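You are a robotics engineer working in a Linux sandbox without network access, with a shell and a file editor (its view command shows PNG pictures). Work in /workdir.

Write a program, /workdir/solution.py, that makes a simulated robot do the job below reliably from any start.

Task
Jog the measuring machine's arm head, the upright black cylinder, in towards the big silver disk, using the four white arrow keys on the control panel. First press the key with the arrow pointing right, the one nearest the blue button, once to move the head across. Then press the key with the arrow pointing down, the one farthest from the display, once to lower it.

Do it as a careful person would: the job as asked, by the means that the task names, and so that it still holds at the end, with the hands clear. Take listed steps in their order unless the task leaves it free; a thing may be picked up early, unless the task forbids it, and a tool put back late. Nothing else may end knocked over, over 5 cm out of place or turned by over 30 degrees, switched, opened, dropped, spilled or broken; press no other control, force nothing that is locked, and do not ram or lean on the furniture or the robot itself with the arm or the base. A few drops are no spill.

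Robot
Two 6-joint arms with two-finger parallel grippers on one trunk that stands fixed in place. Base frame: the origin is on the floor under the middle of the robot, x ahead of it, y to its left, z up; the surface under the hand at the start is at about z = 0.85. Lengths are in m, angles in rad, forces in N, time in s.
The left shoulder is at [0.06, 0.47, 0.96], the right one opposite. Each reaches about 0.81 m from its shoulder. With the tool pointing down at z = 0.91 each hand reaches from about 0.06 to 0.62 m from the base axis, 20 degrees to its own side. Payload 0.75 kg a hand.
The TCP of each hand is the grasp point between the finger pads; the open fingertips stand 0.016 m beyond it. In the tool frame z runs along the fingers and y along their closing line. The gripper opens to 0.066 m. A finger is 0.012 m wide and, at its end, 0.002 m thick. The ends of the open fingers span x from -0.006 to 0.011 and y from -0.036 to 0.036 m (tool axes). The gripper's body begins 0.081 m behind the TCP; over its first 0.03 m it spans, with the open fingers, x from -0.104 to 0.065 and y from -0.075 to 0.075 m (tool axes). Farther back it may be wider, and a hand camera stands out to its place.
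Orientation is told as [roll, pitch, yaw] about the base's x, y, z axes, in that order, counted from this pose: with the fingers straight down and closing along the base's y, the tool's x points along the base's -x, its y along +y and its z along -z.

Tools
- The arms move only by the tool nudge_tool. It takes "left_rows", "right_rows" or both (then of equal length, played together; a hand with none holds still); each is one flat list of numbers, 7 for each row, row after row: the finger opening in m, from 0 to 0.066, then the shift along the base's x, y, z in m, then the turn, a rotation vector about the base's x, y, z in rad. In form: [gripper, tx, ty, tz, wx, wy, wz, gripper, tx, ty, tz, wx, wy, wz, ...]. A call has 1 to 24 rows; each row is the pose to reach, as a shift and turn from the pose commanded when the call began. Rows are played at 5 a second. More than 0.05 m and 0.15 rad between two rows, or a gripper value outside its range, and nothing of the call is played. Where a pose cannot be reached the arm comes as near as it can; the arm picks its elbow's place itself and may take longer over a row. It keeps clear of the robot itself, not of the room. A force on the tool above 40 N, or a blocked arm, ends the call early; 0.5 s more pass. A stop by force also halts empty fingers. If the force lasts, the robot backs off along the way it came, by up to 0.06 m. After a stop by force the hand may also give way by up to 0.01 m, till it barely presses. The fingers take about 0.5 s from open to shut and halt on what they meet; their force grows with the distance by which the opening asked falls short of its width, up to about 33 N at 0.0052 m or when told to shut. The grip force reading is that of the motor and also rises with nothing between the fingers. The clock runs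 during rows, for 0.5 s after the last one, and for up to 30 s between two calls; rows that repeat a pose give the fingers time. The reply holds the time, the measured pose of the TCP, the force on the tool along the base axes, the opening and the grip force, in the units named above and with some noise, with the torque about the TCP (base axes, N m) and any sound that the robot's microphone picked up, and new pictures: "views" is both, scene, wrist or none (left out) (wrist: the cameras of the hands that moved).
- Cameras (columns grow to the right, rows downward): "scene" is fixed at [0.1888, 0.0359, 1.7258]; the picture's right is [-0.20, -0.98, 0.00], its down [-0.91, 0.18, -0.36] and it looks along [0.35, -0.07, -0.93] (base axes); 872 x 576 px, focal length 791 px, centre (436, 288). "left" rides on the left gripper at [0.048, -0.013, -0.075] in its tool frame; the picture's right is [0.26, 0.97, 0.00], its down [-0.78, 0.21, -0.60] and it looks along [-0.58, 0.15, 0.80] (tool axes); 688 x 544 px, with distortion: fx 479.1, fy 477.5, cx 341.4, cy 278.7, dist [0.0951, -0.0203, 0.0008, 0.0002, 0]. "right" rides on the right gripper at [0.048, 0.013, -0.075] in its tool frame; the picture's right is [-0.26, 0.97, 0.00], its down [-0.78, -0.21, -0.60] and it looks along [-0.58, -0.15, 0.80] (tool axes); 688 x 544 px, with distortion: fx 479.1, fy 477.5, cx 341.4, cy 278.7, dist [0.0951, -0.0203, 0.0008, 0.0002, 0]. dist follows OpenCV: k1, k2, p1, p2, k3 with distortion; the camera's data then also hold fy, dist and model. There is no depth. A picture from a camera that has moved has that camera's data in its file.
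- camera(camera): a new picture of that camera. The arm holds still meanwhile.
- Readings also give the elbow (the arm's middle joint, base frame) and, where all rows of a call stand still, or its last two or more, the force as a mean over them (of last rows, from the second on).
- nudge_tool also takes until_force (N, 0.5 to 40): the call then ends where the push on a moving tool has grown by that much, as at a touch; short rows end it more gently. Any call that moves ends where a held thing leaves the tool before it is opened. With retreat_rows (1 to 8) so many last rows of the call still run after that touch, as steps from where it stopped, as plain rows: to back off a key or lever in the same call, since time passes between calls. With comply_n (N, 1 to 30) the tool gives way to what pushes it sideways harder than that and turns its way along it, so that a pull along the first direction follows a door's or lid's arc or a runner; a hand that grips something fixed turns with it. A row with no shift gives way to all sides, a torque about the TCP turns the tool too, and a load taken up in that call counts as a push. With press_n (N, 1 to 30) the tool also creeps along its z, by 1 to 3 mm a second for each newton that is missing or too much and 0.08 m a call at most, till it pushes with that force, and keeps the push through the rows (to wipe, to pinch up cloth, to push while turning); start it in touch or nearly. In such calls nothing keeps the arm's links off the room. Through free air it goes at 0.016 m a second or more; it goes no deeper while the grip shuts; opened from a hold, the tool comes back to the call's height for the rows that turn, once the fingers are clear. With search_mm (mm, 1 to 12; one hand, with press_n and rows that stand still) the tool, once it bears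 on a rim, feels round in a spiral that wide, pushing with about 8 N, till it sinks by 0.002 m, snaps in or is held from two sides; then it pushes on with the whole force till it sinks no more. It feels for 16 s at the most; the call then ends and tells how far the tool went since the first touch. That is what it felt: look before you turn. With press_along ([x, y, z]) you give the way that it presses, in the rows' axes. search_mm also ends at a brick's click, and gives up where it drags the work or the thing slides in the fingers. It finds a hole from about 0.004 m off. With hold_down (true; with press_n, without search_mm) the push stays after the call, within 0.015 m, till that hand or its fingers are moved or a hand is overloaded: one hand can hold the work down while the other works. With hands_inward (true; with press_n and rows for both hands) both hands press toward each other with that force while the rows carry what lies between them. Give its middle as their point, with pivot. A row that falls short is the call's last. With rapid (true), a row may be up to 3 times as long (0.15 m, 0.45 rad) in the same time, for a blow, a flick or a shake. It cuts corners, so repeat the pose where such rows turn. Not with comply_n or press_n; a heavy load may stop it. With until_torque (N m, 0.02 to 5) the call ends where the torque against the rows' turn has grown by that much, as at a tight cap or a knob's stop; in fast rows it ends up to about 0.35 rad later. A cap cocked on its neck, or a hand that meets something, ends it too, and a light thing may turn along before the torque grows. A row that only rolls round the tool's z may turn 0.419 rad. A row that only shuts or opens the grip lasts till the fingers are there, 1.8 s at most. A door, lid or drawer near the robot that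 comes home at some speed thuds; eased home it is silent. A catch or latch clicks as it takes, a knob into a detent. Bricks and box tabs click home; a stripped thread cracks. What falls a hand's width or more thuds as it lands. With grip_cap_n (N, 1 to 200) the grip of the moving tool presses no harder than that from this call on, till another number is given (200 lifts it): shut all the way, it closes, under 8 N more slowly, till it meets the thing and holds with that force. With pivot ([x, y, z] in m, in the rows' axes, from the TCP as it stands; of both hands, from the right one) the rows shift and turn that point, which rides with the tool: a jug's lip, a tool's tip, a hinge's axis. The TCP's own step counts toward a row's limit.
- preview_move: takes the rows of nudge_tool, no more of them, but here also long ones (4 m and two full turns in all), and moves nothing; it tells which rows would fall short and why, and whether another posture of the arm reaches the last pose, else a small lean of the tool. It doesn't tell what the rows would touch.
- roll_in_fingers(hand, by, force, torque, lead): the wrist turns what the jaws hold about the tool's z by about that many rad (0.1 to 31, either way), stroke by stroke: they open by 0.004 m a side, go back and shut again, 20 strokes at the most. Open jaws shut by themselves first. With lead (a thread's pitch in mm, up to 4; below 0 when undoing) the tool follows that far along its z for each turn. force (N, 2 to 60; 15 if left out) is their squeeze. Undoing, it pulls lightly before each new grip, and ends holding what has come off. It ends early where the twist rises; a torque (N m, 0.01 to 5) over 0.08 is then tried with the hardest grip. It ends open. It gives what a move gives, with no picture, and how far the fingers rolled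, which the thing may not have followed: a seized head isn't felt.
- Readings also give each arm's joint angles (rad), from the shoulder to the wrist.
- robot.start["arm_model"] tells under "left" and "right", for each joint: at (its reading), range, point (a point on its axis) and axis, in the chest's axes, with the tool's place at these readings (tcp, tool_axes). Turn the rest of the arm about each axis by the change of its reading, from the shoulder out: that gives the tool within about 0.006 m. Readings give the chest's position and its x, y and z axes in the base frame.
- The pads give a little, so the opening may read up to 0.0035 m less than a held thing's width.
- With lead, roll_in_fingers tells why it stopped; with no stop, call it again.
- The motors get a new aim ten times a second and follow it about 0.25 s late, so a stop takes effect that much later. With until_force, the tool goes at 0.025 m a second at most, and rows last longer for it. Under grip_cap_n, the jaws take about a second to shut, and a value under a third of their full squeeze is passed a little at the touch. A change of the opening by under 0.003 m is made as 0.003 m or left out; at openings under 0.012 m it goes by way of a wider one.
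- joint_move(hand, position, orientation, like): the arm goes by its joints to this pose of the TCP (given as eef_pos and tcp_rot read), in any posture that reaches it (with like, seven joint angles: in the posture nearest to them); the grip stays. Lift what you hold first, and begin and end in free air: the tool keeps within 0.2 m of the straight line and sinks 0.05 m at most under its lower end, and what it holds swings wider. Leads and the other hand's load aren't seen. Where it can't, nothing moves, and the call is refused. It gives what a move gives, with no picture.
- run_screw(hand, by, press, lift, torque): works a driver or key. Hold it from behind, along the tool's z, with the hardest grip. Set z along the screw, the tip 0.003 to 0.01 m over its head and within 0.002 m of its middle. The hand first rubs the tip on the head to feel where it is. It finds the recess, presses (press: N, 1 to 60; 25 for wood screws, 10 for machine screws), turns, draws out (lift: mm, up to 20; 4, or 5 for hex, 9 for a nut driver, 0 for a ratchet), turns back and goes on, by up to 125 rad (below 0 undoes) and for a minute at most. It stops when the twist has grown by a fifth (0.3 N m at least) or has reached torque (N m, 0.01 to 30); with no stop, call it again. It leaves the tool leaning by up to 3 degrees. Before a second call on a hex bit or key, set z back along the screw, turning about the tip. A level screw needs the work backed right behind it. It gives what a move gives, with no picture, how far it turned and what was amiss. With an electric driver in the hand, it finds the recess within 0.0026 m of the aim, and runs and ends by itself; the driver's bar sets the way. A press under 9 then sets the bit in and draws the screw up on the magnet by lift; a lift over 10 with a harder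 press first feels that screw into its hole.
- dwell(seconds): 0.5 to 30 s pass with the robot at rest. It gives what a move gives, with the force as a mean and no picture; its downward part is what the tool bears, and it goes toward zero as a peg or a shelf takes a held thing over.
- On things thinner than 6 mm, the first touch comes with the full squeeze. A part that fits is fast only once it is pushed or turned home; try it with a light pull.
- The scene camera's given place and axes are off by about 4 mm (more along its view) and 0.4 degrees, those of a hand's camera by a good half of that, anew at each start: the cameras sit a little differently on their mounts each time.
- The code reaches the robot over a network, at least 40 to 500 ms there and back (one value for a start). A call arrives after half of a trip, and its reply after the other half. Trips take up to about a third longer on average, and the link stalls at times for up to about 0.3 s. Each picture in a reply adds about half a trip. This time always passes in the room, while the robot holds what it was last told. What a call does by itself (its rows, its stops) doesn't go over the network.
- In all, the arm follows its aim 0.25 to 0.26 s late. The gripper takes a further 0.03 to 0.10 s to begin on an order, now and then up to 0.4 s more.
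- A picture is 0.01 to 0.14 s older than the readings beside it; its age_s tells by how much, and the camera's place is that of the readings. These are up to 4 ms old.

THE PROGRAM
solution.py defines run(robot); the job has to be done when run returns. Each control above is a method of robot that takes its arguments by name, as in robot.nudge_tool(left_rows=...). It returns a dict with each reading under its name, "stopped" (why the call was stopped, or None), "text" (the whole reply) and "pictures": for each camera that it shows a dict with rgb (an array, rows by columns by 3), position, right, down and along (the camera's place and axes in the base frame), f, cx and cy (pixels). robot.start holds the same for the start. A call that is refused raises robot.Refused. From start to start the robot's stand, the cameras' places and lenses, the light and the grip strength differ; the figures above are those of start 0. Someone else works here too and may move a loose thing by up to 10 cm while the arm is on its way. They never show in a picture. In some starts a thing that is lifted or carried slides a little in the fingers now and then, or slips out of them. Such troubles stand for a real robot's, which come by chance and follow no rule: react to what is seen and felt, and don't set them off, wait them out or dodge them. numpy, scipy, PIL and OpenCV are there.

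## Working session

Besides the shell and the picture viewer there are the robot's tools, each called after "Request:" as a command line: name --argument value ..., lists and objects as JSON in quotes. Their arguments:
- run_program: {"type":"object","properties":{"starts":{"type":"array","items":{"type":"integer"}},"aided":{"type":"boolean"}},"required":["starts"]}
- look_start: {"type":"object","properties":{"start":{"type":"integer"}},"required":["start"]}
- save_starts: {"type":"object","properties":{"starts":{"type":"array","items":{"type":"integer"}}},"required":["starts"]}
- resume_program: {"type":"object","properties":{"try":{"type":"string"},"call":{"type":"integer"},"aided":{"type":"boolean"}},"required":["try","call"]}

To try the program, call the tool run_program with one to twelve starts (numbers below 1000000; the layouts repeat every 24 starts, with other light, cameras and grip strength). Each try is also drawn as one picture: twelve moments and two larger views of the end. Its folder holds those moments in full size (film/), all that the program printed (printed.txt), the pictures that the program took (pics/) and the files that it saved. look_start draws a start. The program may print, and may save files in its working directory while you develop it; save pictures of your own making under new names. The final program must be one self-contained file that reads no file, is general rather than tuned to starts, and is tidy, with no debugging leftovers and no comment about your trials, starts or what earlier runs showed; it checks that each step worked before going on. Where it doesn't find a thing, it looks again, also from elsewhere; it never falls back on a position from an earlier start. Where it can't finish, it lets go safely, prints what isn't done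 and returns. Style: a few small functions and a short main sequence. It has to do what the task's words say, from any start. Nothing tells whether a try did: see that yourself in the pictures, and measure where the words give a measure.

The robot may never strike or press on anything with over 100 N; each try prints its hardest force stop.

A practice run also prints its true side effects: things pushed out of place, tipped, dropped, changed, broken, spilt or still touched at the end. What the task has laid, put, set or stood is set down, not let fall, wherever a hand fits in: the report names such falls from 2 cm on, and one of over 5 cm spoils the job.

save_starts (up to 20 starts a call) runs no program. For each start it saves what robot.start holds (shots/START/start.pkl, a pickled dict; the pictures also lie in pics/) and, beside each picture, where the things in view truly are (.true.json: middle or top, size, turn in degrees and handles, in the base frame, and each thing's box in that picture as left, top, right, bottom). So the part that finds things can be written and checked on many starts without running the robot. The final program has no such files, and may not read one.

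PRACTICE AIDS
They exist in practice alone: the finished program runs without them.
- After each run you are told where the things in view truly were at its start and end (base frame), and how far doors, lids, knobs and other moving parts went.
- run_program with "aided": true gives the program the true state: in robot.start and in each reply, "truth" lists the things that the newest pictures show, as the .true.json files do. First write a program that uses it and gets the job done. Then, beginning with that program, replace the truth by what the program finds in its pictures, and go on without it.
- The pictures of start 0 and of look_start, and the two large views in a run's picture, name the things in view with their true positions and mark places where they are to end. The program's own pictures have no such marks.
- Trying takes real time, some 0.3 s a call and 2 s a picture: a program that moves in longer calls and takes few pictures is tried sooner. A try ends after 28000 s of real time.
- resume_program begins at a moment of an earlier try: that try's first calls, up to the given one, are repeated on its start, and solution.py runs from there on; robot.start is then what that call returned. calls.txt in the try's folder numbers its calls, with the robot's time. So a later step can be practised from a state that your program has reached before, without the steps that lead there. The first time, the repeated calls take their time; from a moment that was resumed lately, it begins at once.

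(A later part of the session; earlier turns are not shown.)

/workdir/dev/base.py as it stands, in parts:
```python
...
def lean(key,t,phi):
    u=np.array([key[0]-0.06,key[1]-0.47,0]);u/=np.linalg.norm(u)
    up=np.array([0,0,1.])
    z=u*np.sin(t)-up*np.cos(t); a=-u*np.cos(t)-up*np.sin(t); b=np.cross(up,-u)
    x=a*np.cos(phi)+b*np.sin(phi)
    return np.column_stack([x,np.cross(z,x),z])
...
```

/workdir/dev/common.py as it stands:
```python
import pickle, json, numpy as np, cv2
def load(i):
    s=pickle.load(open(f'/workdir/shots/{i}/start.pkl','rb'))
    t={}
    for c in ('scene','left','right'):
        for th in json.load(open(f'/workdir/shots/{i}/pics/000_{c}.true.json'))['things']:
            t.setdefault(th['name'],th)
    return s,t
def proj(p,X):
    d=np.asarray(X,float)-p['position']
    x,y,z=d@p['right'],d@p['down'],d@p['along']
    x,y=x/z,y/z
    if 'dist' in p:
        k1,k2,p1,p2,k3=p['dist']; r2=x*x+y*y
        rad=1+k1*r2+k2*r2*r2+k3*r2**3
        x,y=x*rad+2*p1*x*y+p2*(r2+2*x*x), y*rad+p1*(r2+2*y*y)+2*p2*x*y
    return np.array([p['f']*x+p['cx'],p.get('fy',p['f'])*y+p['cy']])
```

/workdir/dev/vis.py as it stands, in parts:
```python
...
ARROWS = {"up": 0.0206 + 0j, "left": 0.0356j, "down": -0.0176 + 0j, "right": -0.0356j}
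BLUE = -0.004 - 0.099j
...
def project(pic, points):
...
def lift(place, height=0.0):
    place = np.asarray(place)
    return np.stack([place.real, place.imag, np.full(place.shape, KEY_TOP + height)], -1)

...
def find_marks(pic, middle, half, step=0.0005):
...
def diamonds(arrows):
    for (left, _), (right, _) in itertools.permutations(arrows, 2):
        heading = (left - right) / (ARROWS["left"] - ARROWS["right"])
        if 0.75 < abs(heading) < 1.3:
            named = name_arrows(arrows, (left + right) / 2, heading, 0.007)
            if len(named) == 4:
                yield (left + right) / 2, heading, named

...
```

```bash
cd /workdir; cat > dev/t3.py <<'E'
import sys; sys.path.insert(0,'/workdir/dev')
from common import *; from vis import *; from base import *
L=[];Rr=[];lay=set()
for i in range(80):
    s,t=load(i); p=s['pictures']['scene']
    k=t['jog right key']['handles'][0]; c=k[0]+1j*(k[1]+0.036); lay.add((tuple(k),t['speed dial']['now'],t['axis dial']['now']))
    out=[]
    for cam in ('scene','left','right'):
        a,b=find_marks(s['pictures'][cam],0.55+0j,0.35)
        d=[d for d in diamonds(a) if any(abs(x-d[0]-d[1]*BLUE)<0.012 for x in b)]
        out.append([(round(abs(x[0]-c)*1e3),round(np.degrees(np.angle(x[1])),1),round(abs(x[1]),2)) for x in d])
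    if len(out[0])!=1 or out[0][0][0]>12: print(i,out)
    if out[1] or out[2]: print('w',i,[[tuple(map(float,x)) for x in o] for o in out[1:]],end=';')
    L.append(s['left_eef_pos']+s['left_tcp_rot']);Rr.append(s['right_eef_pos']+s['right_tcp_rot'])
    if abs(L[-1][1])>0.2 or abs(Rr[-1][1])>0.2: print('\nfar',i,L[-1],Rr[-1])
print(np.min(L,0),np.max(L,0),np.min(Rr,0),np.max(Rr,0),lay)
# look pose geometry
cam=dict(position=np.array([0.048,-0.013,-0.075]),right=np.array([0.26,0.97,0]),down=np.array([-0.78,0.21,-0.6]),along=np.array([-0.58,0.15,0.8]))
for mid in (0.522+0.014j,0.572+0.064j,0.522+0.064j):
  for off,h,ln in ((-0.13+0.06j,0.14,40),(-0.12+0.04j,0.14,40),(-0.13+0.03j,0.15,40),(-0.14+0.04j,0.15,40)):
    R=lean(lift(mid),np.radians(ln),0.4); tcp=lift(mid+off,h)
    pic={k:R@v for k,v in cam.items()}; pic['position']=pic['position']+tcp; pic.update(f=479,cx=341,cy=279)
    P=[lift(mid+v) for v in ARROWS.values()]+[lift(mid+0.08-0.005j,0.017),lift(mid+0.08-0.153j,0.017)]
    w=tcp-R[:,2]*0.2-[0.06,0.47,0.96]
    print(mid,off,h,project(pic,np.array(P)).round().astype(int).tolist(),np.linalg.norm(w).round(3))
E
python3 dev/t3.py
```

```text
w 9 [[], [(36.0, -2.9, 1.0)]];17 [[(13, np.float64(-0.4), np.float64(1.0))], [], []]

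far 31 [0.3057, 0.1796, 1.1135, 0.009, 0.005, 0.0] [0.3471, -0.6958, 1.0987, 0.023, 0.03, 0.0]
w 33 [[], [(35.0, -3.4, 1.0)]];48 [[], [], []]
w 55 [[], [(35.0, -1.5, 0.95)]];w 57 [[], [(36.0, -3.2, 0.99)]];61 [[(13, np.float64(-0.2), np.float64(1.0))], [], []]
w 67 [[(28.0, -2.4, 1.01)], []];[ 0.2588  0.0852  1.1124  0.005   0.003  -0.004 ] [0.3156 0.1971 1.1526 0.012  0.007  0.002 ] [ 0.2578 -0.6958  1.0987 -0.014   0.002  -0.002 ] [ 0.3471 -0.0641  1.1478  0.023   0.03    0.004 ] {((0.522, 0.028, 0.888), 60.0, 0.0), ((0.522, -0.022, 0.888), 60.0, 0.0), ((0.572, 0.028, 0.888), 60.0, 0.0)}
(0.522+0.014j) (-0.13+0.06j) 0.14 [[399, 146], [458, 132], [391, 97], [339, 111], [394, 220], [223, 177]] 0.447
(0.522+0.014j) (-0.12+0.04j) 0.14 [[431, 140], [497, 125], [426, 88], [367, 104], [420, 219], [238, 174]] 0.467
(0.522+0.014j) (-0.13+0.03j) 0.15 [[454, 142], [521, 127], [453, 91], [393, 106], [440, 218], [259, 174]] 0.473
(0.522+0.014j) (-0.14+0.04j) 0.15 [[438, 150], [500, 137], [435, 103], [379, 116], [427, 222], [254, 179]] 0.461
(0.572+0.064j) (-0.13+0.06j) 0.14 [[373, 133], [432, 123], [369, 84], [313, 94], [362, 206], [187, 152]] 0.446
(0.572+0.064j) (-0.12+0.04j) 0.14 [[405, 129], [471, 119], [405, 77], [343, 88], [389, 207], [204, 150]] 0.464
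(0.572+0.064j) (-0.13+0.03j) 0.15 [[427, 132], [493, 122], [430, 82], [368, 92], [408, 207], [226, 152]] 0.469
(0.572+0.064j) (-0.14+0.04j) 0.15 [[411, 139], [472, 131], [411, 92], [354, 101], [395, 210], [220, 156]] 0.457
(0.522+0.064j) (-0.13+0.06j) 0.14 [[385, 139], [444, 128], [379, 90], [325, 102], [377, 213], [204, 164]] 0.415
(0.522+0.064j) (-0.12+0.04j) 0.14 [[417, 135], [483, 122], [415, 83], [354, 96], [403, 213], [220, 162]] 0.434
(0.522+0.064j) (-0.13+0.03j) 0.15 [[439, 137], [506, 125], [441, 87], [379, 99], [423, 212], [242, 163]] 0.44
(0.522+0.064j) (-0.14+0.04j) 0.15 [[423, 144], [485, 134], [422, 98], [365, 108], [410, 216], [236, 167]] 0.428
```

```bash
cd /workdir; python3 -c "
import sys; sys.path.insert(0,'dev')
from common import *
s,t=load(48)
cv2.imwrite('dev/a.png',s['pictures']['scene']['rgb'][...,::-1])
print(s['left_eef_pos'],s['right_eef_pos'],s['pictures']['scene']['position'])"
```

```text
[0.2774, 0.0863, 1.1389] [0.2726, -0.0995, 1.113] [ 0.1813 -0.1508  1.7035]
```

View /workdir/dev/a.png

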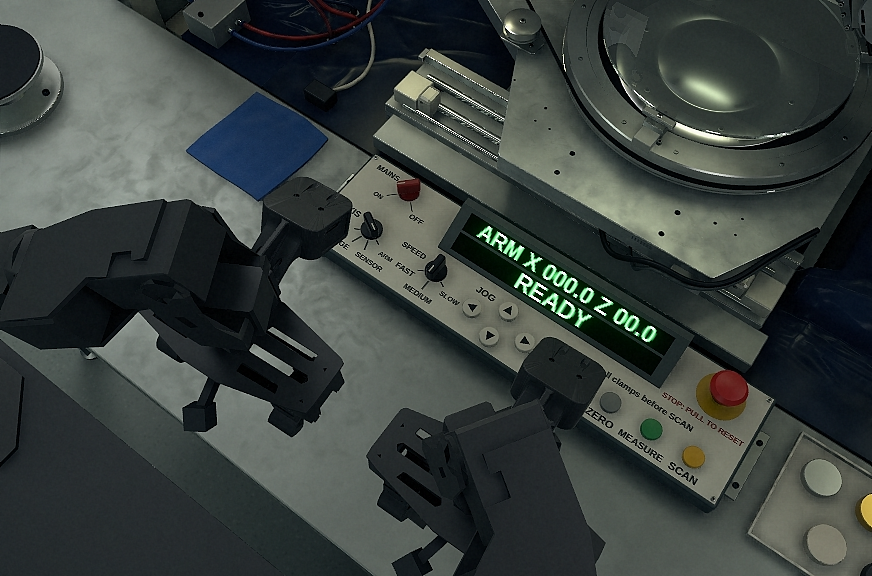

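```bash
cd /workdir; cat > dev/main.py <<'E'
"""Jog the measuring machine's head: press the right arrow key once, then the down arrow key once.

The left hand presses with its shut fingertips, leaning outward for reach. Its camera measures
where the fingertips truly are against the keypad, and watches the display's X and Z counters.
Places on the level are complex numbers x + iy; heights count from the tops of the keys.
"""
import itertools
from collections import namedtuple

import cv2
import numpy as np
from scipy.optimize import least_squares
from scipy.spatial.transform import Rotation

# The panel's build, from the keypad's middle: real towards the display, imaginary to the left.
ARROWS = {"up": 0.0206 + 0j, "left": 0.0356j, "down": -0.0176 + 0j, "right": -0.0356j}
BLUE_BUTTON = -0.004 - 0.099j
COUNTERS = {"X": (-0.071, -0.007), "Z": (-0.151, -0.101)}  # sideways span of the digits
COUNTER_LINE, COUNTER_HEIGHT, DISPLAY_SLOPE = 0.0805, 0.017, 0.577
KEY_TOP = 0.85 + 0.038  # bench plus panel; the hand camera measures the true distance

# The robot.
SHOULDER = 0.06 + 0.47j
TOOL_DOWN = np.diag([-1.0, 1.0, -1.0])
CAMERA = np.array([0.048, -0.013, -0.075])  # tool frame
FINGERTIP = np.array([0.007, 0.0, 0.017])  # tool frame: the lowest edge when the hand leans
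OPEN, SHUT = 0.066, 0.0
LEAN, ROLL = np.radians(40), 0.4
REST = np.array([0.29, 0.17, 1.09])

Keypad = namedtuple("Keypad", "middle heading")


class NotDone(Exception):
    """A step of the job could not be finished."""


def point(place, height=0.0):
    """Base-frame points for places and heights."""
    return np.stack(np.broadcast_arrays(np.real(place), np.imag(place), KEY_TOP + height), -1)


def on_panel(keypad, offset, height=0.0):
    return point(keypad.middle + keypad.heading * offset, height)


def project(picture, points):
    """Pixels at which a picture shows base-frame points."""
    rays = points - picture["position"]
    depth = np.maximum(rays @ picture["along"], 1e-3)
    x, y = rays @ picture["right"] / depth, rays @ picture["down"] / depth
    k1, k2, p1, p2, _ = picture.get("dist", np.zeros(5))
    r2 = np.minimum(x * x + y * y, 2.0)
    radial = 1 + k1 * r2 + k2 * r2 * r2
    u = x * radial + 2 * p1 * x * y + p2 * (r2 + 2 * x * x)
    v = y * radial + 2 * p2 * x * y + p1 * (r2 + 2 * y * y)
    return np.stack([picture["f"] * u + picture["cx"], picture.get("fy", picture["f"]) * v + picture["cy"]], -1)


def sample(picture, points):
    """The picture's colours at a grid of base-frame points, lightly smoothed."""
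    pixels = project(picture, points).astype(np.float32)
    return cv2.GaussianBlur(cv2.remap(picture["rgb"], pixels, None, cv2.INTER_LINEAR).astype(np.float32), (0, 0), 1.0)


def blobs(mask, places, smallest, largest):
    """Middle, fullness (1 for a disc) and third moment of each blob with an area in the range."""
    cell = abs(places[0, 1] - places[0, 0]) ** 2
    _, labels, stats, _ = cv2.connectedComponentsWithStats(mask.astype(np.uint8))
    for label, (left, top, width, height, count) in enumerate(stats):
        if label and smallest < count * cell < largest:
            box = np.s_[top:top + height, left:left + width]
            spot = places[box][labels[box] == label]
            spokes = spot - spot.mean()
            spread = np.mean(abs(spokes) ** 2)
            yield spot.mean(), count * cell / (2 * np.pi * spread), np.mean(spokes**3) / spread**1.5


def find_marks(picture, middle, half_width):
    """Dark triangles (place, third moment) and blue discs (place) in a top view of the key plane."""
    span = np.arange(-half_width, half_width, 0.0005)
    places = middle + span[:, None] + 1j * span
    colours = sample(picture, point(places))
    grey = colours.mean(-1)
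    ground = cv2.morphologyEx(grey, cv2.MORPH_CLOSE, np.ones((33, 33), np.uint8))
    triangles = [(place, moment) for darkness in (0.75, 0.55)
                 for place, full, moment in blobs(grey < darkness * ground, places, 25e-6, 110e-6)
                 if full > 0.7 and abs(moment) > 0.45]
    red, green, blue = colours.transpose(2, 0, 1)
    is_blue = (blue > 1.8 * red + 5) & (blue > 1.2 * green)
    return triangles, [place for place, full, _ in blobs(is_blue, places, 220e-6, 800e-6) if full > 0.85]


def name_arrows(triangles, keypad, within):
    """Places of the triangles that lie and point as the keypad's arrows do, by name."""
    return {name: place for name, offset in ARROWS.items() for place, moment in triangles
            if abs(place - keypad.middle - keypad.heading * offset) < within
            and abs(np.angle(moment / (keypad.heading * offset) ** 3)) < 0.7}


def diamonds(triangles):
    """Every keypad whose four arrows are among the triangles."""
    for (left, _), (right, _) in itertools.permutations(triangles, 2):
        keypad = Keypad((left + right) / 2, (left - right) / (ARROWS["left"] - ARROWS["right"]))
        if 0.75 < abs(keypad.heading) < 1.3 and len(name_arrows(triangles, keypad, 0.007)) == 4:
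            yield keypad


def rows_through(steps, opening):
    """The flat rows of nudge_tool for a list of six-number steps."""
    return [float(value) for step in steps for value in (opening, *step)]


def leaning(keypad):
    """Tool axes that lean from the shoulder towards the keypad, the camera on the near side."""
    bearing = np.angle(keypad.middle - SHOULDER)
    return Rotation.from_euler("ZYZ", [bearing, -LEAN, ROLL]).as_matrix() @ TOOL_DOWN


class Hand:
    """The left hand: its last readings, and the shift and turn (error) that make them true."""

    def __init__(self, robot):
        self.robot, self.reply = robot, robot.start
        self.tip, self.error = FINGERTIP, np.zeros(6)

    def pose(self, error=None):
        """The fingertip's place and the tool's axes."""
        error = self.error if error is None else error
        axes = Rotation.from_euler("xyz", self.reply["left_tcp_rot"]).as_matrix() @ TOOL_DOWN
        place = self.reply["left_eef_pos"] + axes @ self.tip
        return place + error[:3], Rotation.from_rotvec(error[3:]).as_matrix() @ axes

    def picture(self, error=None):
        """The hand camera's last picture, with the camera where it truly is."""
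        picture = self.reply["pictures"]["left"]
        (read_place, read_axes), (place, axes) = self.pose(np.zeros(6)), self.pose(error)
        turn = axes @ read_axes.T
        return {**picture, **{name: turn @ picture[name] for name in ("right", "down", "along")},
                "position": place + turn @ (picture["position"] - read_place)}

    def play(self, steps, opening, **options):
        self.reply = self.robot.nudge_tool(left_rows=rows_through(steps, opening), **options)

    def move(self, place, axes, opening, views="wrist"):
        """Take the fingertip straight to a place, turning to the axes (None: no turn), and settle."""
        now, now_axes = self.pose()
        axes = now_axes if axes is None else axes
        shift = place - now - (axes - now_axes) @ self.tip
        turn = Rotation.from_matrix(axes @ now_axes.T).as_rotvec()
        count = min(22, 1 + int(max(np.linalg.norm(shift) / 0.025, np.linalg.norm(turn) / 0.1)))
        shares = np.minimum(np.arange(1, count + 3) / count, 1)
        self.play(np.outer(shares, np.r_[shift, turn]), opening, views=views)

    def rise(self):
        """Go straight up until the fingertip is clear of the controls."""
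        for _ in range(3):
            if self.pose()[0][2] < KEY_TOP + 0.04:
                self.move(self.pose()[0] + [0, 0, 0.045], None, SHUT, views="none")


def make_room(hand):
    """Draw the idle right hand aside, out of the left hand's way and the cameras' view."""
    aside = -0.30 - hand.reply["right_eef_pos"][1]
    if aside < 0:
        steps = np.outer(np.linspace(0.1, 1, 10), [0, aside, 0, 0, 0, 0])
        hand.reply = hand.robot.nudge_tool(right_rows=rows_through(steps, OPEN))


def measure_fingertip(hand):
    """Find the peak of the shut fingers against the bench, since the camera sits a little off."""
    for shift in ([0, 0, 0], [0.03, -0.04, 0], [-0.02, 0.08, 0]):
        hand.move(REST + shift, TOOL_DOWN, SHUT)
        picture, (place, axes) = hand.picture(), hand.pose()
        expected = project(picture, place)
        left, top = expected.astype(int) - 45
        window = cv2.GaussianBlur(picture["rgb"][top:top + 100, left:left + 90].mean(-1), (0, 0), 1.5)
        bench, finger = np.median(window[:8]), np.median(window[-8:])
        _, labels = cv2.connectedComponents((window < (bench + finger) / 2).astype(np.uint8))
        rows, columns = np.nonzero(labels == labels[-1, 45])
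        peak = columns[rows <= rows.min() + 2]
        if finger < 0.75 * bench and rows.min() > 10 and np.ptp(peak) < 30:
            off = np.array([left + peak.mean(), top + rows.min()]) - expected
            off *= (place - picture["position"]) @ picture["along"] / picture["f"]
            hand.tip = hand.tip + axes.T @ (off[0] * picture["right"] + off[1] * picture["down"])
            return


def pictures_of_bench(hand):
    """Pictures to search: the scene as it is, then with the hand aside, then from the hand."""
    yield hand.robot.camera(camera="scene")["pictures"]["scene"]
    hand.move(REST + [-0.05, 0.17, 0], TOOL_DOWN, OPEN, views="scene")
    yield hand.reply["pictures"]["scene"]
    for place in (0.36 + 0.06j, 0.42 + 0.12j, 0.34 - 0.03j, 0.40 + 0.22j):
        hand.move(point(place, 0.19), leaning(Keypad(place + 0.15, 1)), OPEN)
        yield hand.picture()


def find_keypad(hand):
    """The diamond of arrow keys that has the blue button beside its right arrow."""
    for picture in pictures_of_bench(hand):
        triangles, discs = find_marks(picture, 0.55 + 0j, 0.35)
        for middle, heading in diamonds(triangles):
            if any(abs(disc - middle - heading * BLUE_BUTTON) < 0.015 for disc in discs):
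                return Keypad(middle, heading / abs(heading))
    raise NotDone("the arrow keys were not found")


def sight(hand, keypad):
    """Correct the hand's pose by the arrows that its camera sees; return their names."""
    for _ in range(2):
        triangles, _ = find_marks(hand.picture(), keypad.middle, 0.13)
        seen_as = next((k for k in diamonds(triangles) if abs(np.angle(k.heading / keypad.heading)) < 0.5), keypad)
        arrows = name_arrows(triangles, seen_as, 0.01)
        if not arrows:
            break
        pixels = project(hand.picture(), point(list(arrows.values())))
        points = on_panel(keypad, np.array([ARROWS[name] for name in arrows]))
        doubt = np.repeat((0.03, 0.15) if len(arrows) == 4 else (0.002, 0.01), 3)

        def misfit(error):
            return np.r_[2 * (project(hand.picture(error), points) - pixels).ravel(), (error - hand.error) / doubt]

        hand.error = least_squares(misfit, hand.error, x_scale=doubt).x
    return set(arrows)


def counter_points(keypad, counter):
    """A grid over one counter's digits on the sloping display, with a margin of 3 mm."""
    first, last = COUNTERS[counter]
    up = np.arange(-0.011, 0.011, 0.00025)[:, None]
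    across = np.arange(first - 0.003, last + 0.003, 0.00025)
    return on_panel(keypad, COUNTER_LINE + up + 1j * across, COUNTER_HEIGHT + DISPLAY_SLOPE * up)


def read_counter(hand, keypad, counter):
    """A straightened picture (0 dark, 1 lit) of one counter, taken between the open fingers."""
    axes = leaning(keypad)
    view = axes @ (FINGERTIP - CAMERA) / np.linalg.norm(FINGERTIP - CAMERA)
    points = counter_points(keypad, counter)
    line_middle = on_panel(keypad, COUNTER_LINE - 0.08j, COUNTER_HEIGHT)
    for distance in (0.24, 0.24, 0.28, 0.21, 0.31):
        hand.move(line_middle - distance * view, axes, OPEN)
        if len(sight(hand, keypad)) < 4:
            continue
        picture = hand.picture()
        aside = project(picture, points)[..., 0] - project(picture, hand.pose()[0])[0]
        green = sample(picture, points)[..., 1]
        dark, lit = np.percentile(green, [10, 97])
        if -145 < aside.min() and aside.max() < 118 and lit > 1.8 * dark:
            return (green - dark) / (lit - dark)
    raise NotDone(f"the {counter} counter could not be seen")


def difference(before, after):
    """The greatest difference between two pictures of a counter, once they are lined up."""
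    before, after = (cv2.GaussianBlur(digits.astype(np.float32), (0, 0), 3) for digits in (before, after))
    digits = before[10:-10, 10:-10]
    left, top = cv2.minMaxLoc(cv2.matchTemplate(after, digits, cv2.TM_CCOEFF_NORMED))[3]
    return abs(after[top:top + digits.shape[0], left:left + digits.shape[1]] - digits).max()


def aim(hand, keypad, key):
    """Bring the fingertip just over a key's middle; tell whether it got there.

    Every step also goes down, which keeps the joints' friction taken up for the press.
    """
    target = on_panel(keypad, ARROWS[key])
    hand.move(target + [0, 0, 0.055], leaning(keypad), SHUT)
    for _ in range(10):
        seen = sight(hand, keypad)
        place = hand.pose()[0]
        height, miss = place[2] - KEY_TOP, np.linalg.norm((place - target)[:2])
        if key in seen and (height < 0.022 and miss < 0.002 or height < 0.013 and miss < 0.004):
            return True
        if height < 0.01:
            break
        hand.move(target + [0, 0, height - max(0.003, 0.6 * (height - 0.016))], None, SHUT)
    return False


def tap(hand, overtravel):
    """Press down and lift off in one call, as the head runs for as long as a key is held.

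    The soft arm turns the overtravel into a push of a few newtons. Tell whether a click was heard.
    """
    depth = hand.pose()[0][2] - KEY_TOP + overtravel
    down = np.linspace(0, -depth, 2 + int(depth / 0.005))[1:]
    heights = np.r_[down, -depth, 0.045 - depth, 0.09 - depth, 0.09 - depth]
    hand.play(np.outer(heights, [0, 0, 1, 0, 0, 0]), SHUT)
    return "click" in hand.reply["text"]


def jog(hand, keypad, key, counter):
    """Press a key once and see its counter change; try again only if the key did not go down."""
    before = read_counter(hand, keypad, counter)
    overtravel = 0.024
    for _ in range(4):
        aimed = aim(hand, keypad, key)
        clicked = aimed and tap(hand, overtravel)
        hand.rise()
        if aimed:
            if difference(before, read_counter(hand, keypad, counter)) > 0.35:
                print(f"Pressed the {key} key once; the {counter} counter moved.")
                return
            if clicked:
                raise NotDone(f"the {key} key clicked, but the {counter} counter did not move")
            overtravel += 0.008
    raise NotDone(f"the {key} key could not be pressed")


def run(robot):
    hand = Hand(robot)
    try:
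        make_room(hand)
        measure_fingertip(hand)
        keypad = find_keypad(hand)
        jog(hand, keypad, "right", "X")
        jog(hand, keypad, "down", "Z")
    except (NotDone, robot.Refused) as trouble:
        print(f"The job is not done: {trouble}.")
    hand.rise()
    hand.move(REST, TOOL_DOWN, SHUT, views="none")
E
cat > dev/logwrap.py <<'E'


import pickle as _pk
_log=[]
_run,_sight,_diff,_play,_mf,_tap=run,sight,difference,Hand.play,measure_fingertip,tap
def sight(hand,keypad):
    s=_sight(hand,keypad); p=hand.pose()[0]
    rel={k:((p-on_panel(keypad,ARROWS[k]))*1e3).round(1) for k in('right','down')}
    k=min(rel,key=lambda k:np.linalg.norm(rel[k]))
    _log.append(('sight',hand.reply,hand.error,hand.tip,tuple(keypad)))
    print('   sight',''.join(sorted(x[0] for x in s)),(hand.error[:3]*1e3).round(1),np.degrees(hand.error[3:]).round(1),k,rel[k]); return s
def difference(a,b):
    d=_diff(a,b); print('DIFF',round(float(d),3)); _log.append(('diff',a,b)); return d
def _p(self,steps,opening,**o):
    _play(self,steps,opening,**o); r=self.reply
    print(f"t={r['clock']:.1f} n={len(steps)} d={(np.array(steps[-1][:3])*1e3).round(1)} F={r['left_force']} |F|={np.linalg.norm(r['left_force']):.0f} {r['stopped'] or ''} {r.get('heard','')}")
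Hand.play=_p
def measure_fingertip(hand):
    _mf(hand); print('TIP',(hand.tip*1e3).round(1)); _log.append(('tip',hand.reply,hand.tip))
def run(robot):
    try: _run(robot)
    finally: _pk.dump(_log,open('log.pkl','wb'))
E
python3 - <<'E'
import sys; sys.path.insert(0,'/workdir/dev')
import main, base, numpy as np
k=main.Keypad(0.52+0.014j,1)
print(np.abs(main.leaning(k)-base.lean([0.52,0.014],main.LEAN,0.4)).max())
E
cat dev/main.py dev/logwrap.py > solution.py
```

```text
2.220446049250313e-16
```

Request:
run_program --starts '[48]'

```text
start 48: the program ran to its end; ended at 43 s after 22 calls; force stops 0; side effects: none; picture: runs/009_start48/film.png
truly, at the start (base frame, m): jog right key middle [0.522, -0.022, 0.885], slid to -0.0 (shut 0.0, open 0.002); jog down key middle [0.504, 0.014, 0.885], slid to -0.0 (shut 0.0, open 0.002); home key middle [0.518, -0.085, 0.885], slid to -0.0 (shut 0.0, open 0.002); zero key middle [0.518, -0.135, 0.885], slid to -0.0 (shut 0.0, open 0.002); measure key middle [0.518, -0.185, 0.885], slid to -0.0 (shut 0.0, open 0.002); jog left key middle [0.522, 0.05, 0.885], slid to -0.0 (shut 0.0, open 0.002); scan key middle [0.518, -0.235, 0.885], slid to -0.0 (shut 0.0, open 0.002); speed dial middle [0.537, 0.112, 0.89], turned to 60.0 degrees (shut 0.0, open 120.0); jog up key middle [0.543, 0.014, 0.885], slid to -0.0 (shut 0.0, open 0.002); axis dial middle [0.537, 0.208, 0.89], turned to 0.0 degrees (shut 0.0, open 120.0); emergency stop middle [0.597, -0.228, 0.905], slid to -0.0 (shut 0.0, open 0.006); mains switch middle [0.607, 0.205, 0.89], turned to 90.0 degrees (shut 0.0, open 90.0)
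truly, at the end (base frame, m): jog right key middle [0.522, -0.022, 0.885], slid to -0.0 (shut 0.0, open 0.002); jog down key middle [0.504, 0.014, 0.885], slid to -0.0 (shut 0.0, open 0.002); axis dial middle [0.537, 0.208, 0.89], turned to 0.0 degrees (shut 0.0, open 120.0); speed dial middle [0.537, 0.112, 0.89], turned to 60.0 degrees (shut 0.0, open 120.0); jog left key middle [0.522, 0.05, 0.885], slid to -0.0 (shut 0.0, open 0.002); scan key middle [0.518, -0.235, 0.885], slid to -0.0 (shut 0.0, open 0.002); measure key middle [0.518, -0.185, 0.885], slid to -0.0 (shut 0.0, open 0.002); jog up key middle [0.543, 0.014, 0.885], slid to -0.0 (shut 0.0, open 0.002); alumina sample middle [0.527, -0.389, 0.859], turned -90.0 degrees; mains switch middle [0.607, 0.205, 0.89], turned to 90.0 degrees (shut 0.0, open 90.0); zero key middle [0.518, -0.135, 0.885], slid to -0.0 (shut 0.0, open 0.002); graphite sample middle [0.527, -0.451, 0.86], turned -90.0 degrees; emergency stop middle [0.597, -0.228, 0.905], slid to -0.0 (shut 0.0, open 0.006); home key middle [0.518, -0.085, 0.885], slid to -0.0 (shut 0.0, open 0.002); sample tray middle [0.558, -0.42, 0.854], turned -90.0 degrees; steel sample middle [0.589, -0.358, 0.858], turned -90.0 degrees
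truly, parts that move: jog right key slides from 0 (shut) to 2 (open) mm: -0 at the start, -0 to -0 on the way, -0 at the end; jog down key slides from 0 (shut) to 2 (open) mm: -0 at the start, -0 to -0 on the way, -0 at the end; home key slides from 0 (shut) to 2 (open) mm: -0 at the start, -0 to -0 on the way, -0 at the end; zero key slides from 0 (shut) to 2 (open) mm: -0 at the start, -0 to -0 on the way, -0 at the end; measure key slides from 0 (shut) to 2 (open) mm: -0 at the start, -0 to -0 on the way, -0 at the end; jog left key slides from 0 (shut) to 2 (open) mm: -0 at the start, -0 to -0 on the way, -0 at the end; scan key slides from 0 (shut) to 2 (open) mm: -0 at the start, -0 to -0 on the way, -0 at the end; speed dial turns from 0 (shut) to 120 (open) degrees: 60 at the start, 60 to 60 on the way, 60 at the end
t=4.5 n=6 d=[ 19.6  83.7 -31.8] F=[10.3, -14.8, 9.7] |F|=20  
TIP [ 6.9  1.2 16.7]
t=8.1 n=11 d=[ 112.4 -137.6  -63.1] F=[0.6, -1.0, 7.3] |F|=7  
   sight dlru [-11.7 -10.1   5.4] [-3.4  0.1  2.6] down [-104.3    7.4  150.4]
t=9.5 n=3 d=[ 15.4   5.4 -16. ] F=[-11.2, 14.1, -5.8] |F|=19  
   sight dlru [-11.4  -9.7   5.2] [-3.4 -0.2  2.7] down [-90.9  15.5 128.9]
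t=11.9 n=8 d=[108.6 -51.1 -73.9] F=[-21.2, 20.3, -4.0] |F|=30  
   sight u [-10.6  -8.5   5.8] [-3.3 -0.2  2.7] right [ 2.6  1.2 56. ]
t=13.3 n=3 d=[ -2.6  -1.2 -24. ] F=[3.9, -4.9, 6.1] |F|=9  
   sight ru [-9.8 -8.5  5.4] [-3.4 -0.2  2.7] right [ 2.3  2.2 34.4]
t=14.8 n=3 d=[ -2.3  -2.2 -11.1] F=[0.4, 1.9, 3.9] |F|=4  
   sight dru [-9.7 -9.1  5.3] [-3.   0.1  2.8] right [ 0.4 -0.5 22.3]
t=16.2 n=3 d=[-0.4  0.5 -3.8] F=[3.7, -3.0, 6.3] |F|=8  
   sight dru [-9.9 -8.9  5.3] [-3.2 -0.2  3. ] right [ 0.2 -1.  19.2]
t=19.6 n=13 d=[ 0.   0.  46.8] F=[-0.9, 1.4, -8.3] |F|=8  click
t=21.1 n=4 d=[ 0.  0. 45.] F=[-2.2, 1.4, -8.2] |F|=9  
t=23.5 n=8 d=[-108.1   50.7   57. ] F=[14.2, -16.1, 5.1] |F|=22  
   sight dlru [-11.5 -10.4   5.2] [-3.3 -0.3  2.7] down [-89.1   9.5 148.3]
t=24.9 n=3 d=[  0.1   4.5 -14.3] F=[11.9, -17.1, 3.0] |F|=21  
   sight dlru [-11.   -9.6   5.8] [-3.4  0.   2.7] down [-90.7  13.1 135.3]
DIFF 0.95
Pressed the right key once; the X counter moved.
t=26.3 n=3 d=[ 1.6  0.9 -1.4] F=[6.2, -10.2, 0.1] |F|=12  
   sight dlru [-11.2  -9.6   4.9] [-3.4 -0.2  2.6] down [-89.3  14.7 133.7]
t=28.5 n=7 d=[ 89.4 -14.8 -78.6] F=[-14.1, 13.3, -0.5] |F|=19  
   sight lru [-9.8 -8.3  5.5] [-3.4 -0.3  2.9] down [-3.2  6.1 67.2]
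t=30.1 n=4 d=[  3.2  -6.1 -30.7] F=[1.1, 1.0, 4.6] |F|=5  
   sight dlru [-10.5  -8.9   5.2] [-3.2 -1.   3. ] down [ 3.1 -0.2 41.9]
t=31.6 n=3 d=[ -3.1   0.2 -15.6] F=[3.0, -2.8, 6.3] |F|=8  
   sight dlru [-10.   -8.9   5.3] [-3.2 -0.5  2.9] down [ 1.3 -0.8 27.1]
t=33.0 n=3 d=[-1.3  0.8 -6.7] F=[3.6, -2.0, 6.6] |F|=8  
   sight dlru [-10.   -8.6   5.5] [-3.4 -0.3  2.8] down [ 0.6  0.1 21. ]
t=36.6 n=14 d=[ 0.  0. 45.] F=[-0.3, 0.6, -8.6] |F|=9  click
t=38.1 n=4 d=[ 0.  0. 45.] F=[-0.3, 0.2, -8.6] |F|=9  
t=40.2 n=7 d=[-88.5  13.5  53.9] F=[14.2, -16.0, 1.3] |F|=21  
   sight dlru [-11.8 -10.3   5.3] [-3.3 -0.3  2.7] down [-85.6   5.7 146. ]
DIFF 0.956
Pressed the down key once; the Z counter moved.
t=43.2 n=11 d=[-115.6  146.7   55.6] F=[0.9, -2.3, -7.8] |F|=8
```

```bash
cd /workdir; cat > dev/show.py <<'E'
import pickle,sys,cv2,numpy as np
log=pickle.load(open(sys.argv[1]+'/log.pkl','rb'))
ims=[l[1]['pictures']['left']['rgb'][:340] for l in log if l[0] in('sight','tip')]
sel=[int(a) for a in sys.argv[2:]] or range(len(ims))
ims=[ims[i] for i in sel]
while len(ims)%3: ims.append(ims[0]*0)
im=np.vstack([np.hstack(ims[i:i+3]) for i in range(0,len(ims),3)])
cv2.imwrite('dev/a.png',cv2.resize(im[...,::-1],None,fx=.75,fy=.75,interpolation=cv2.INTER_AREA))
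E
python3 dev/show.py runs/009_start48 0 1 2 3 6 8 10 13 14; ls runs/009_start48/pics | tr '\n' ' '
```

```text
000_left.json 000_left.png 000_right.json 000_right.png 000_scene.json 000_scene.png 002_left.json 002_left.png 003_scene.json 003_scene.png 004_left.json 004_left.png 005_left.json 005_left.png 006_left.json 006_left.png 008_left.json 008_left.png 009_left.json 009_left.png 010_left.json 010_left.png 014_left.json 014_left.png 015_left.json 015_left.png 017_left.json 017_left.png 018_left.json 018_left.png 019_left.json 019_left.png 021_left.json 021_left.png 022_left.json 022_left.png 026_left.json 026_left.png 
```

View /workdir/dev/a.png

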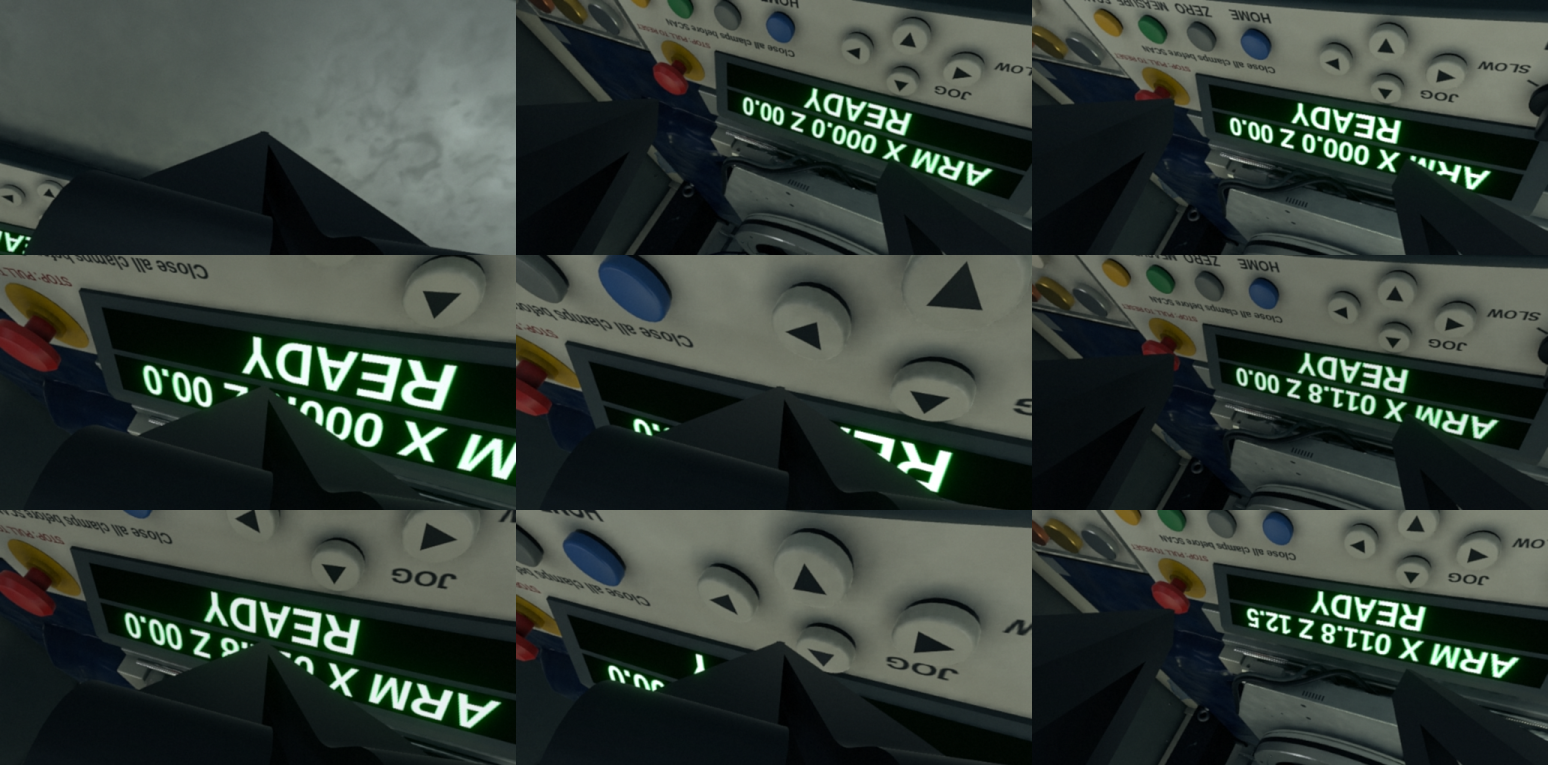

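View /workdir/runs/009_start48/film.png

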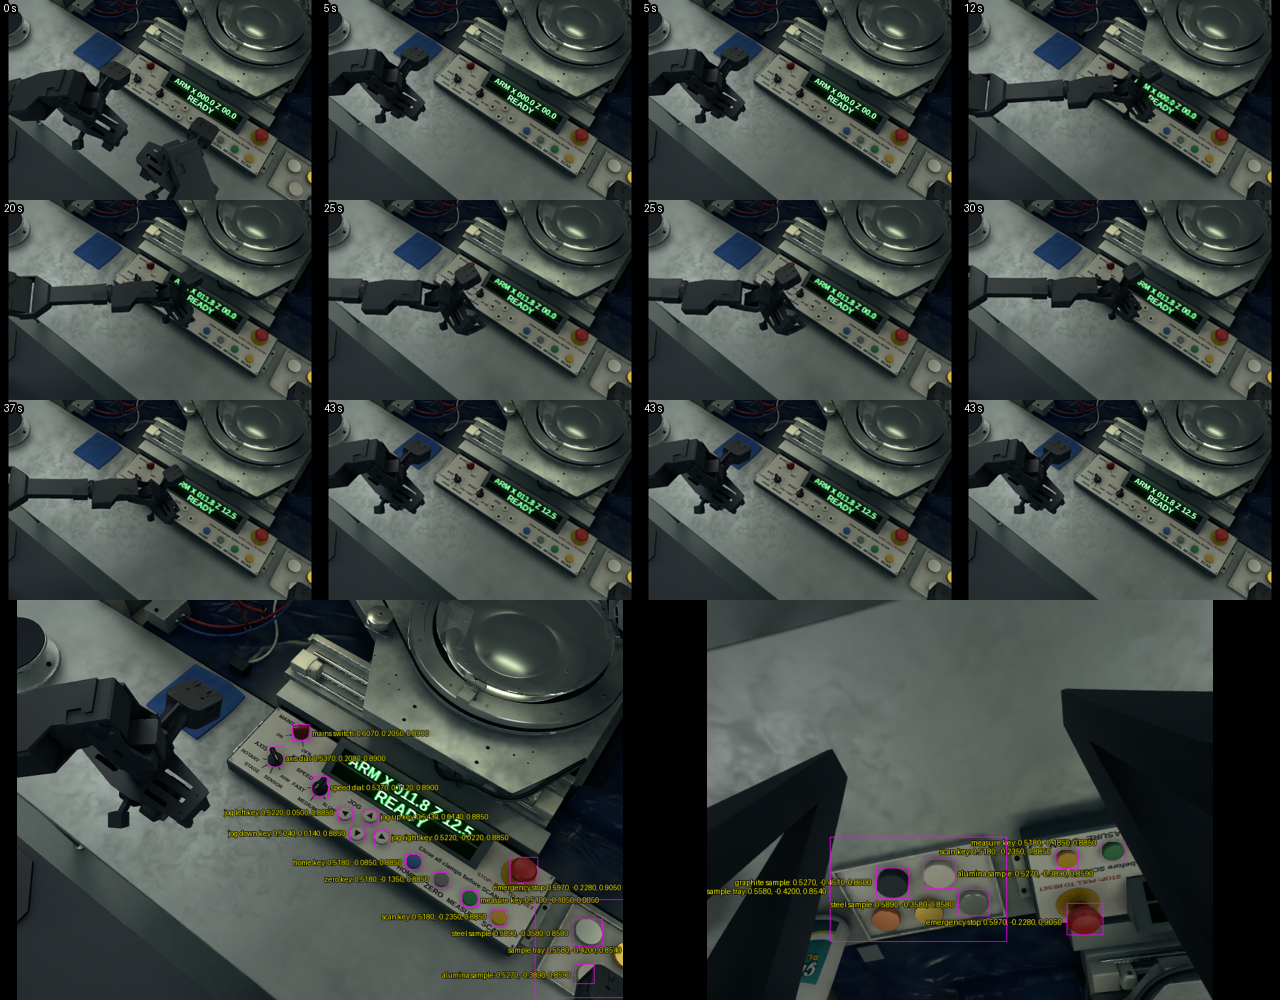

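```bash
cd /workdir; python3 - <<'E'
s=open('dev/main.py').read()
s=s.replace("line_middle = on_panel(keypad, COUNTER_LINE - 0.08j, COUNTER_HEIGHT)","focus = on_panel(keypad, 0.05 - 0.055j)  # between the keypad and the counters")
s=s.replace("hand.move(line_middle - distance * view","hand.move(focus - distance * view")
s=s.replace("(0.24, 0.24, 0.28, 0.21, 0.31)","(0.25, 0.25, 0.28, 0.22, 0.31)")
s=s.replace("heights = np.r_[down, -depth, 0.045 - depth, 0.09 - depth, 0.09 - depth]","heights = np.r_[down, np.array([0, 0.045, 0.09, 0.12, 0.12]) - depth]")
open('dev/main.py','w').write(s)
E
cat > dev/probe.py <<'E'


def tap(hand, overtravel):
    depth = hand.pose()[0][2] - KEY_TOP + overtravel
    down = np.linspace(0, -depth, 2 + int(depth / 0.005))[1:]
    hand.play(np.outer(down, [0, 0, 1, 0, 0, 0]), SHUT, views='wrist')
    r=hand.reply
    print('BOTTOM h=%.1f'%((hand.pose()[0][2]-KEY_TOP)*1e3),r['left_force'],[(t['name'],t['now']) for t in r['truth'] if 'key' in t['name'] and abs(t['now'])>1e-4])
    _log.append(('bottom',r,hand.error,hand.tip))
    hand.play(np.outer([0.045,0.09,0.12,0.12], [0, 0, 1, 0, 0, 0]), SHUT)
    return 'click' in r['text']
E
cat dev/main.py dev/logwrap.py dev/probe.py > solution.py
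```

```text
(no output)
```

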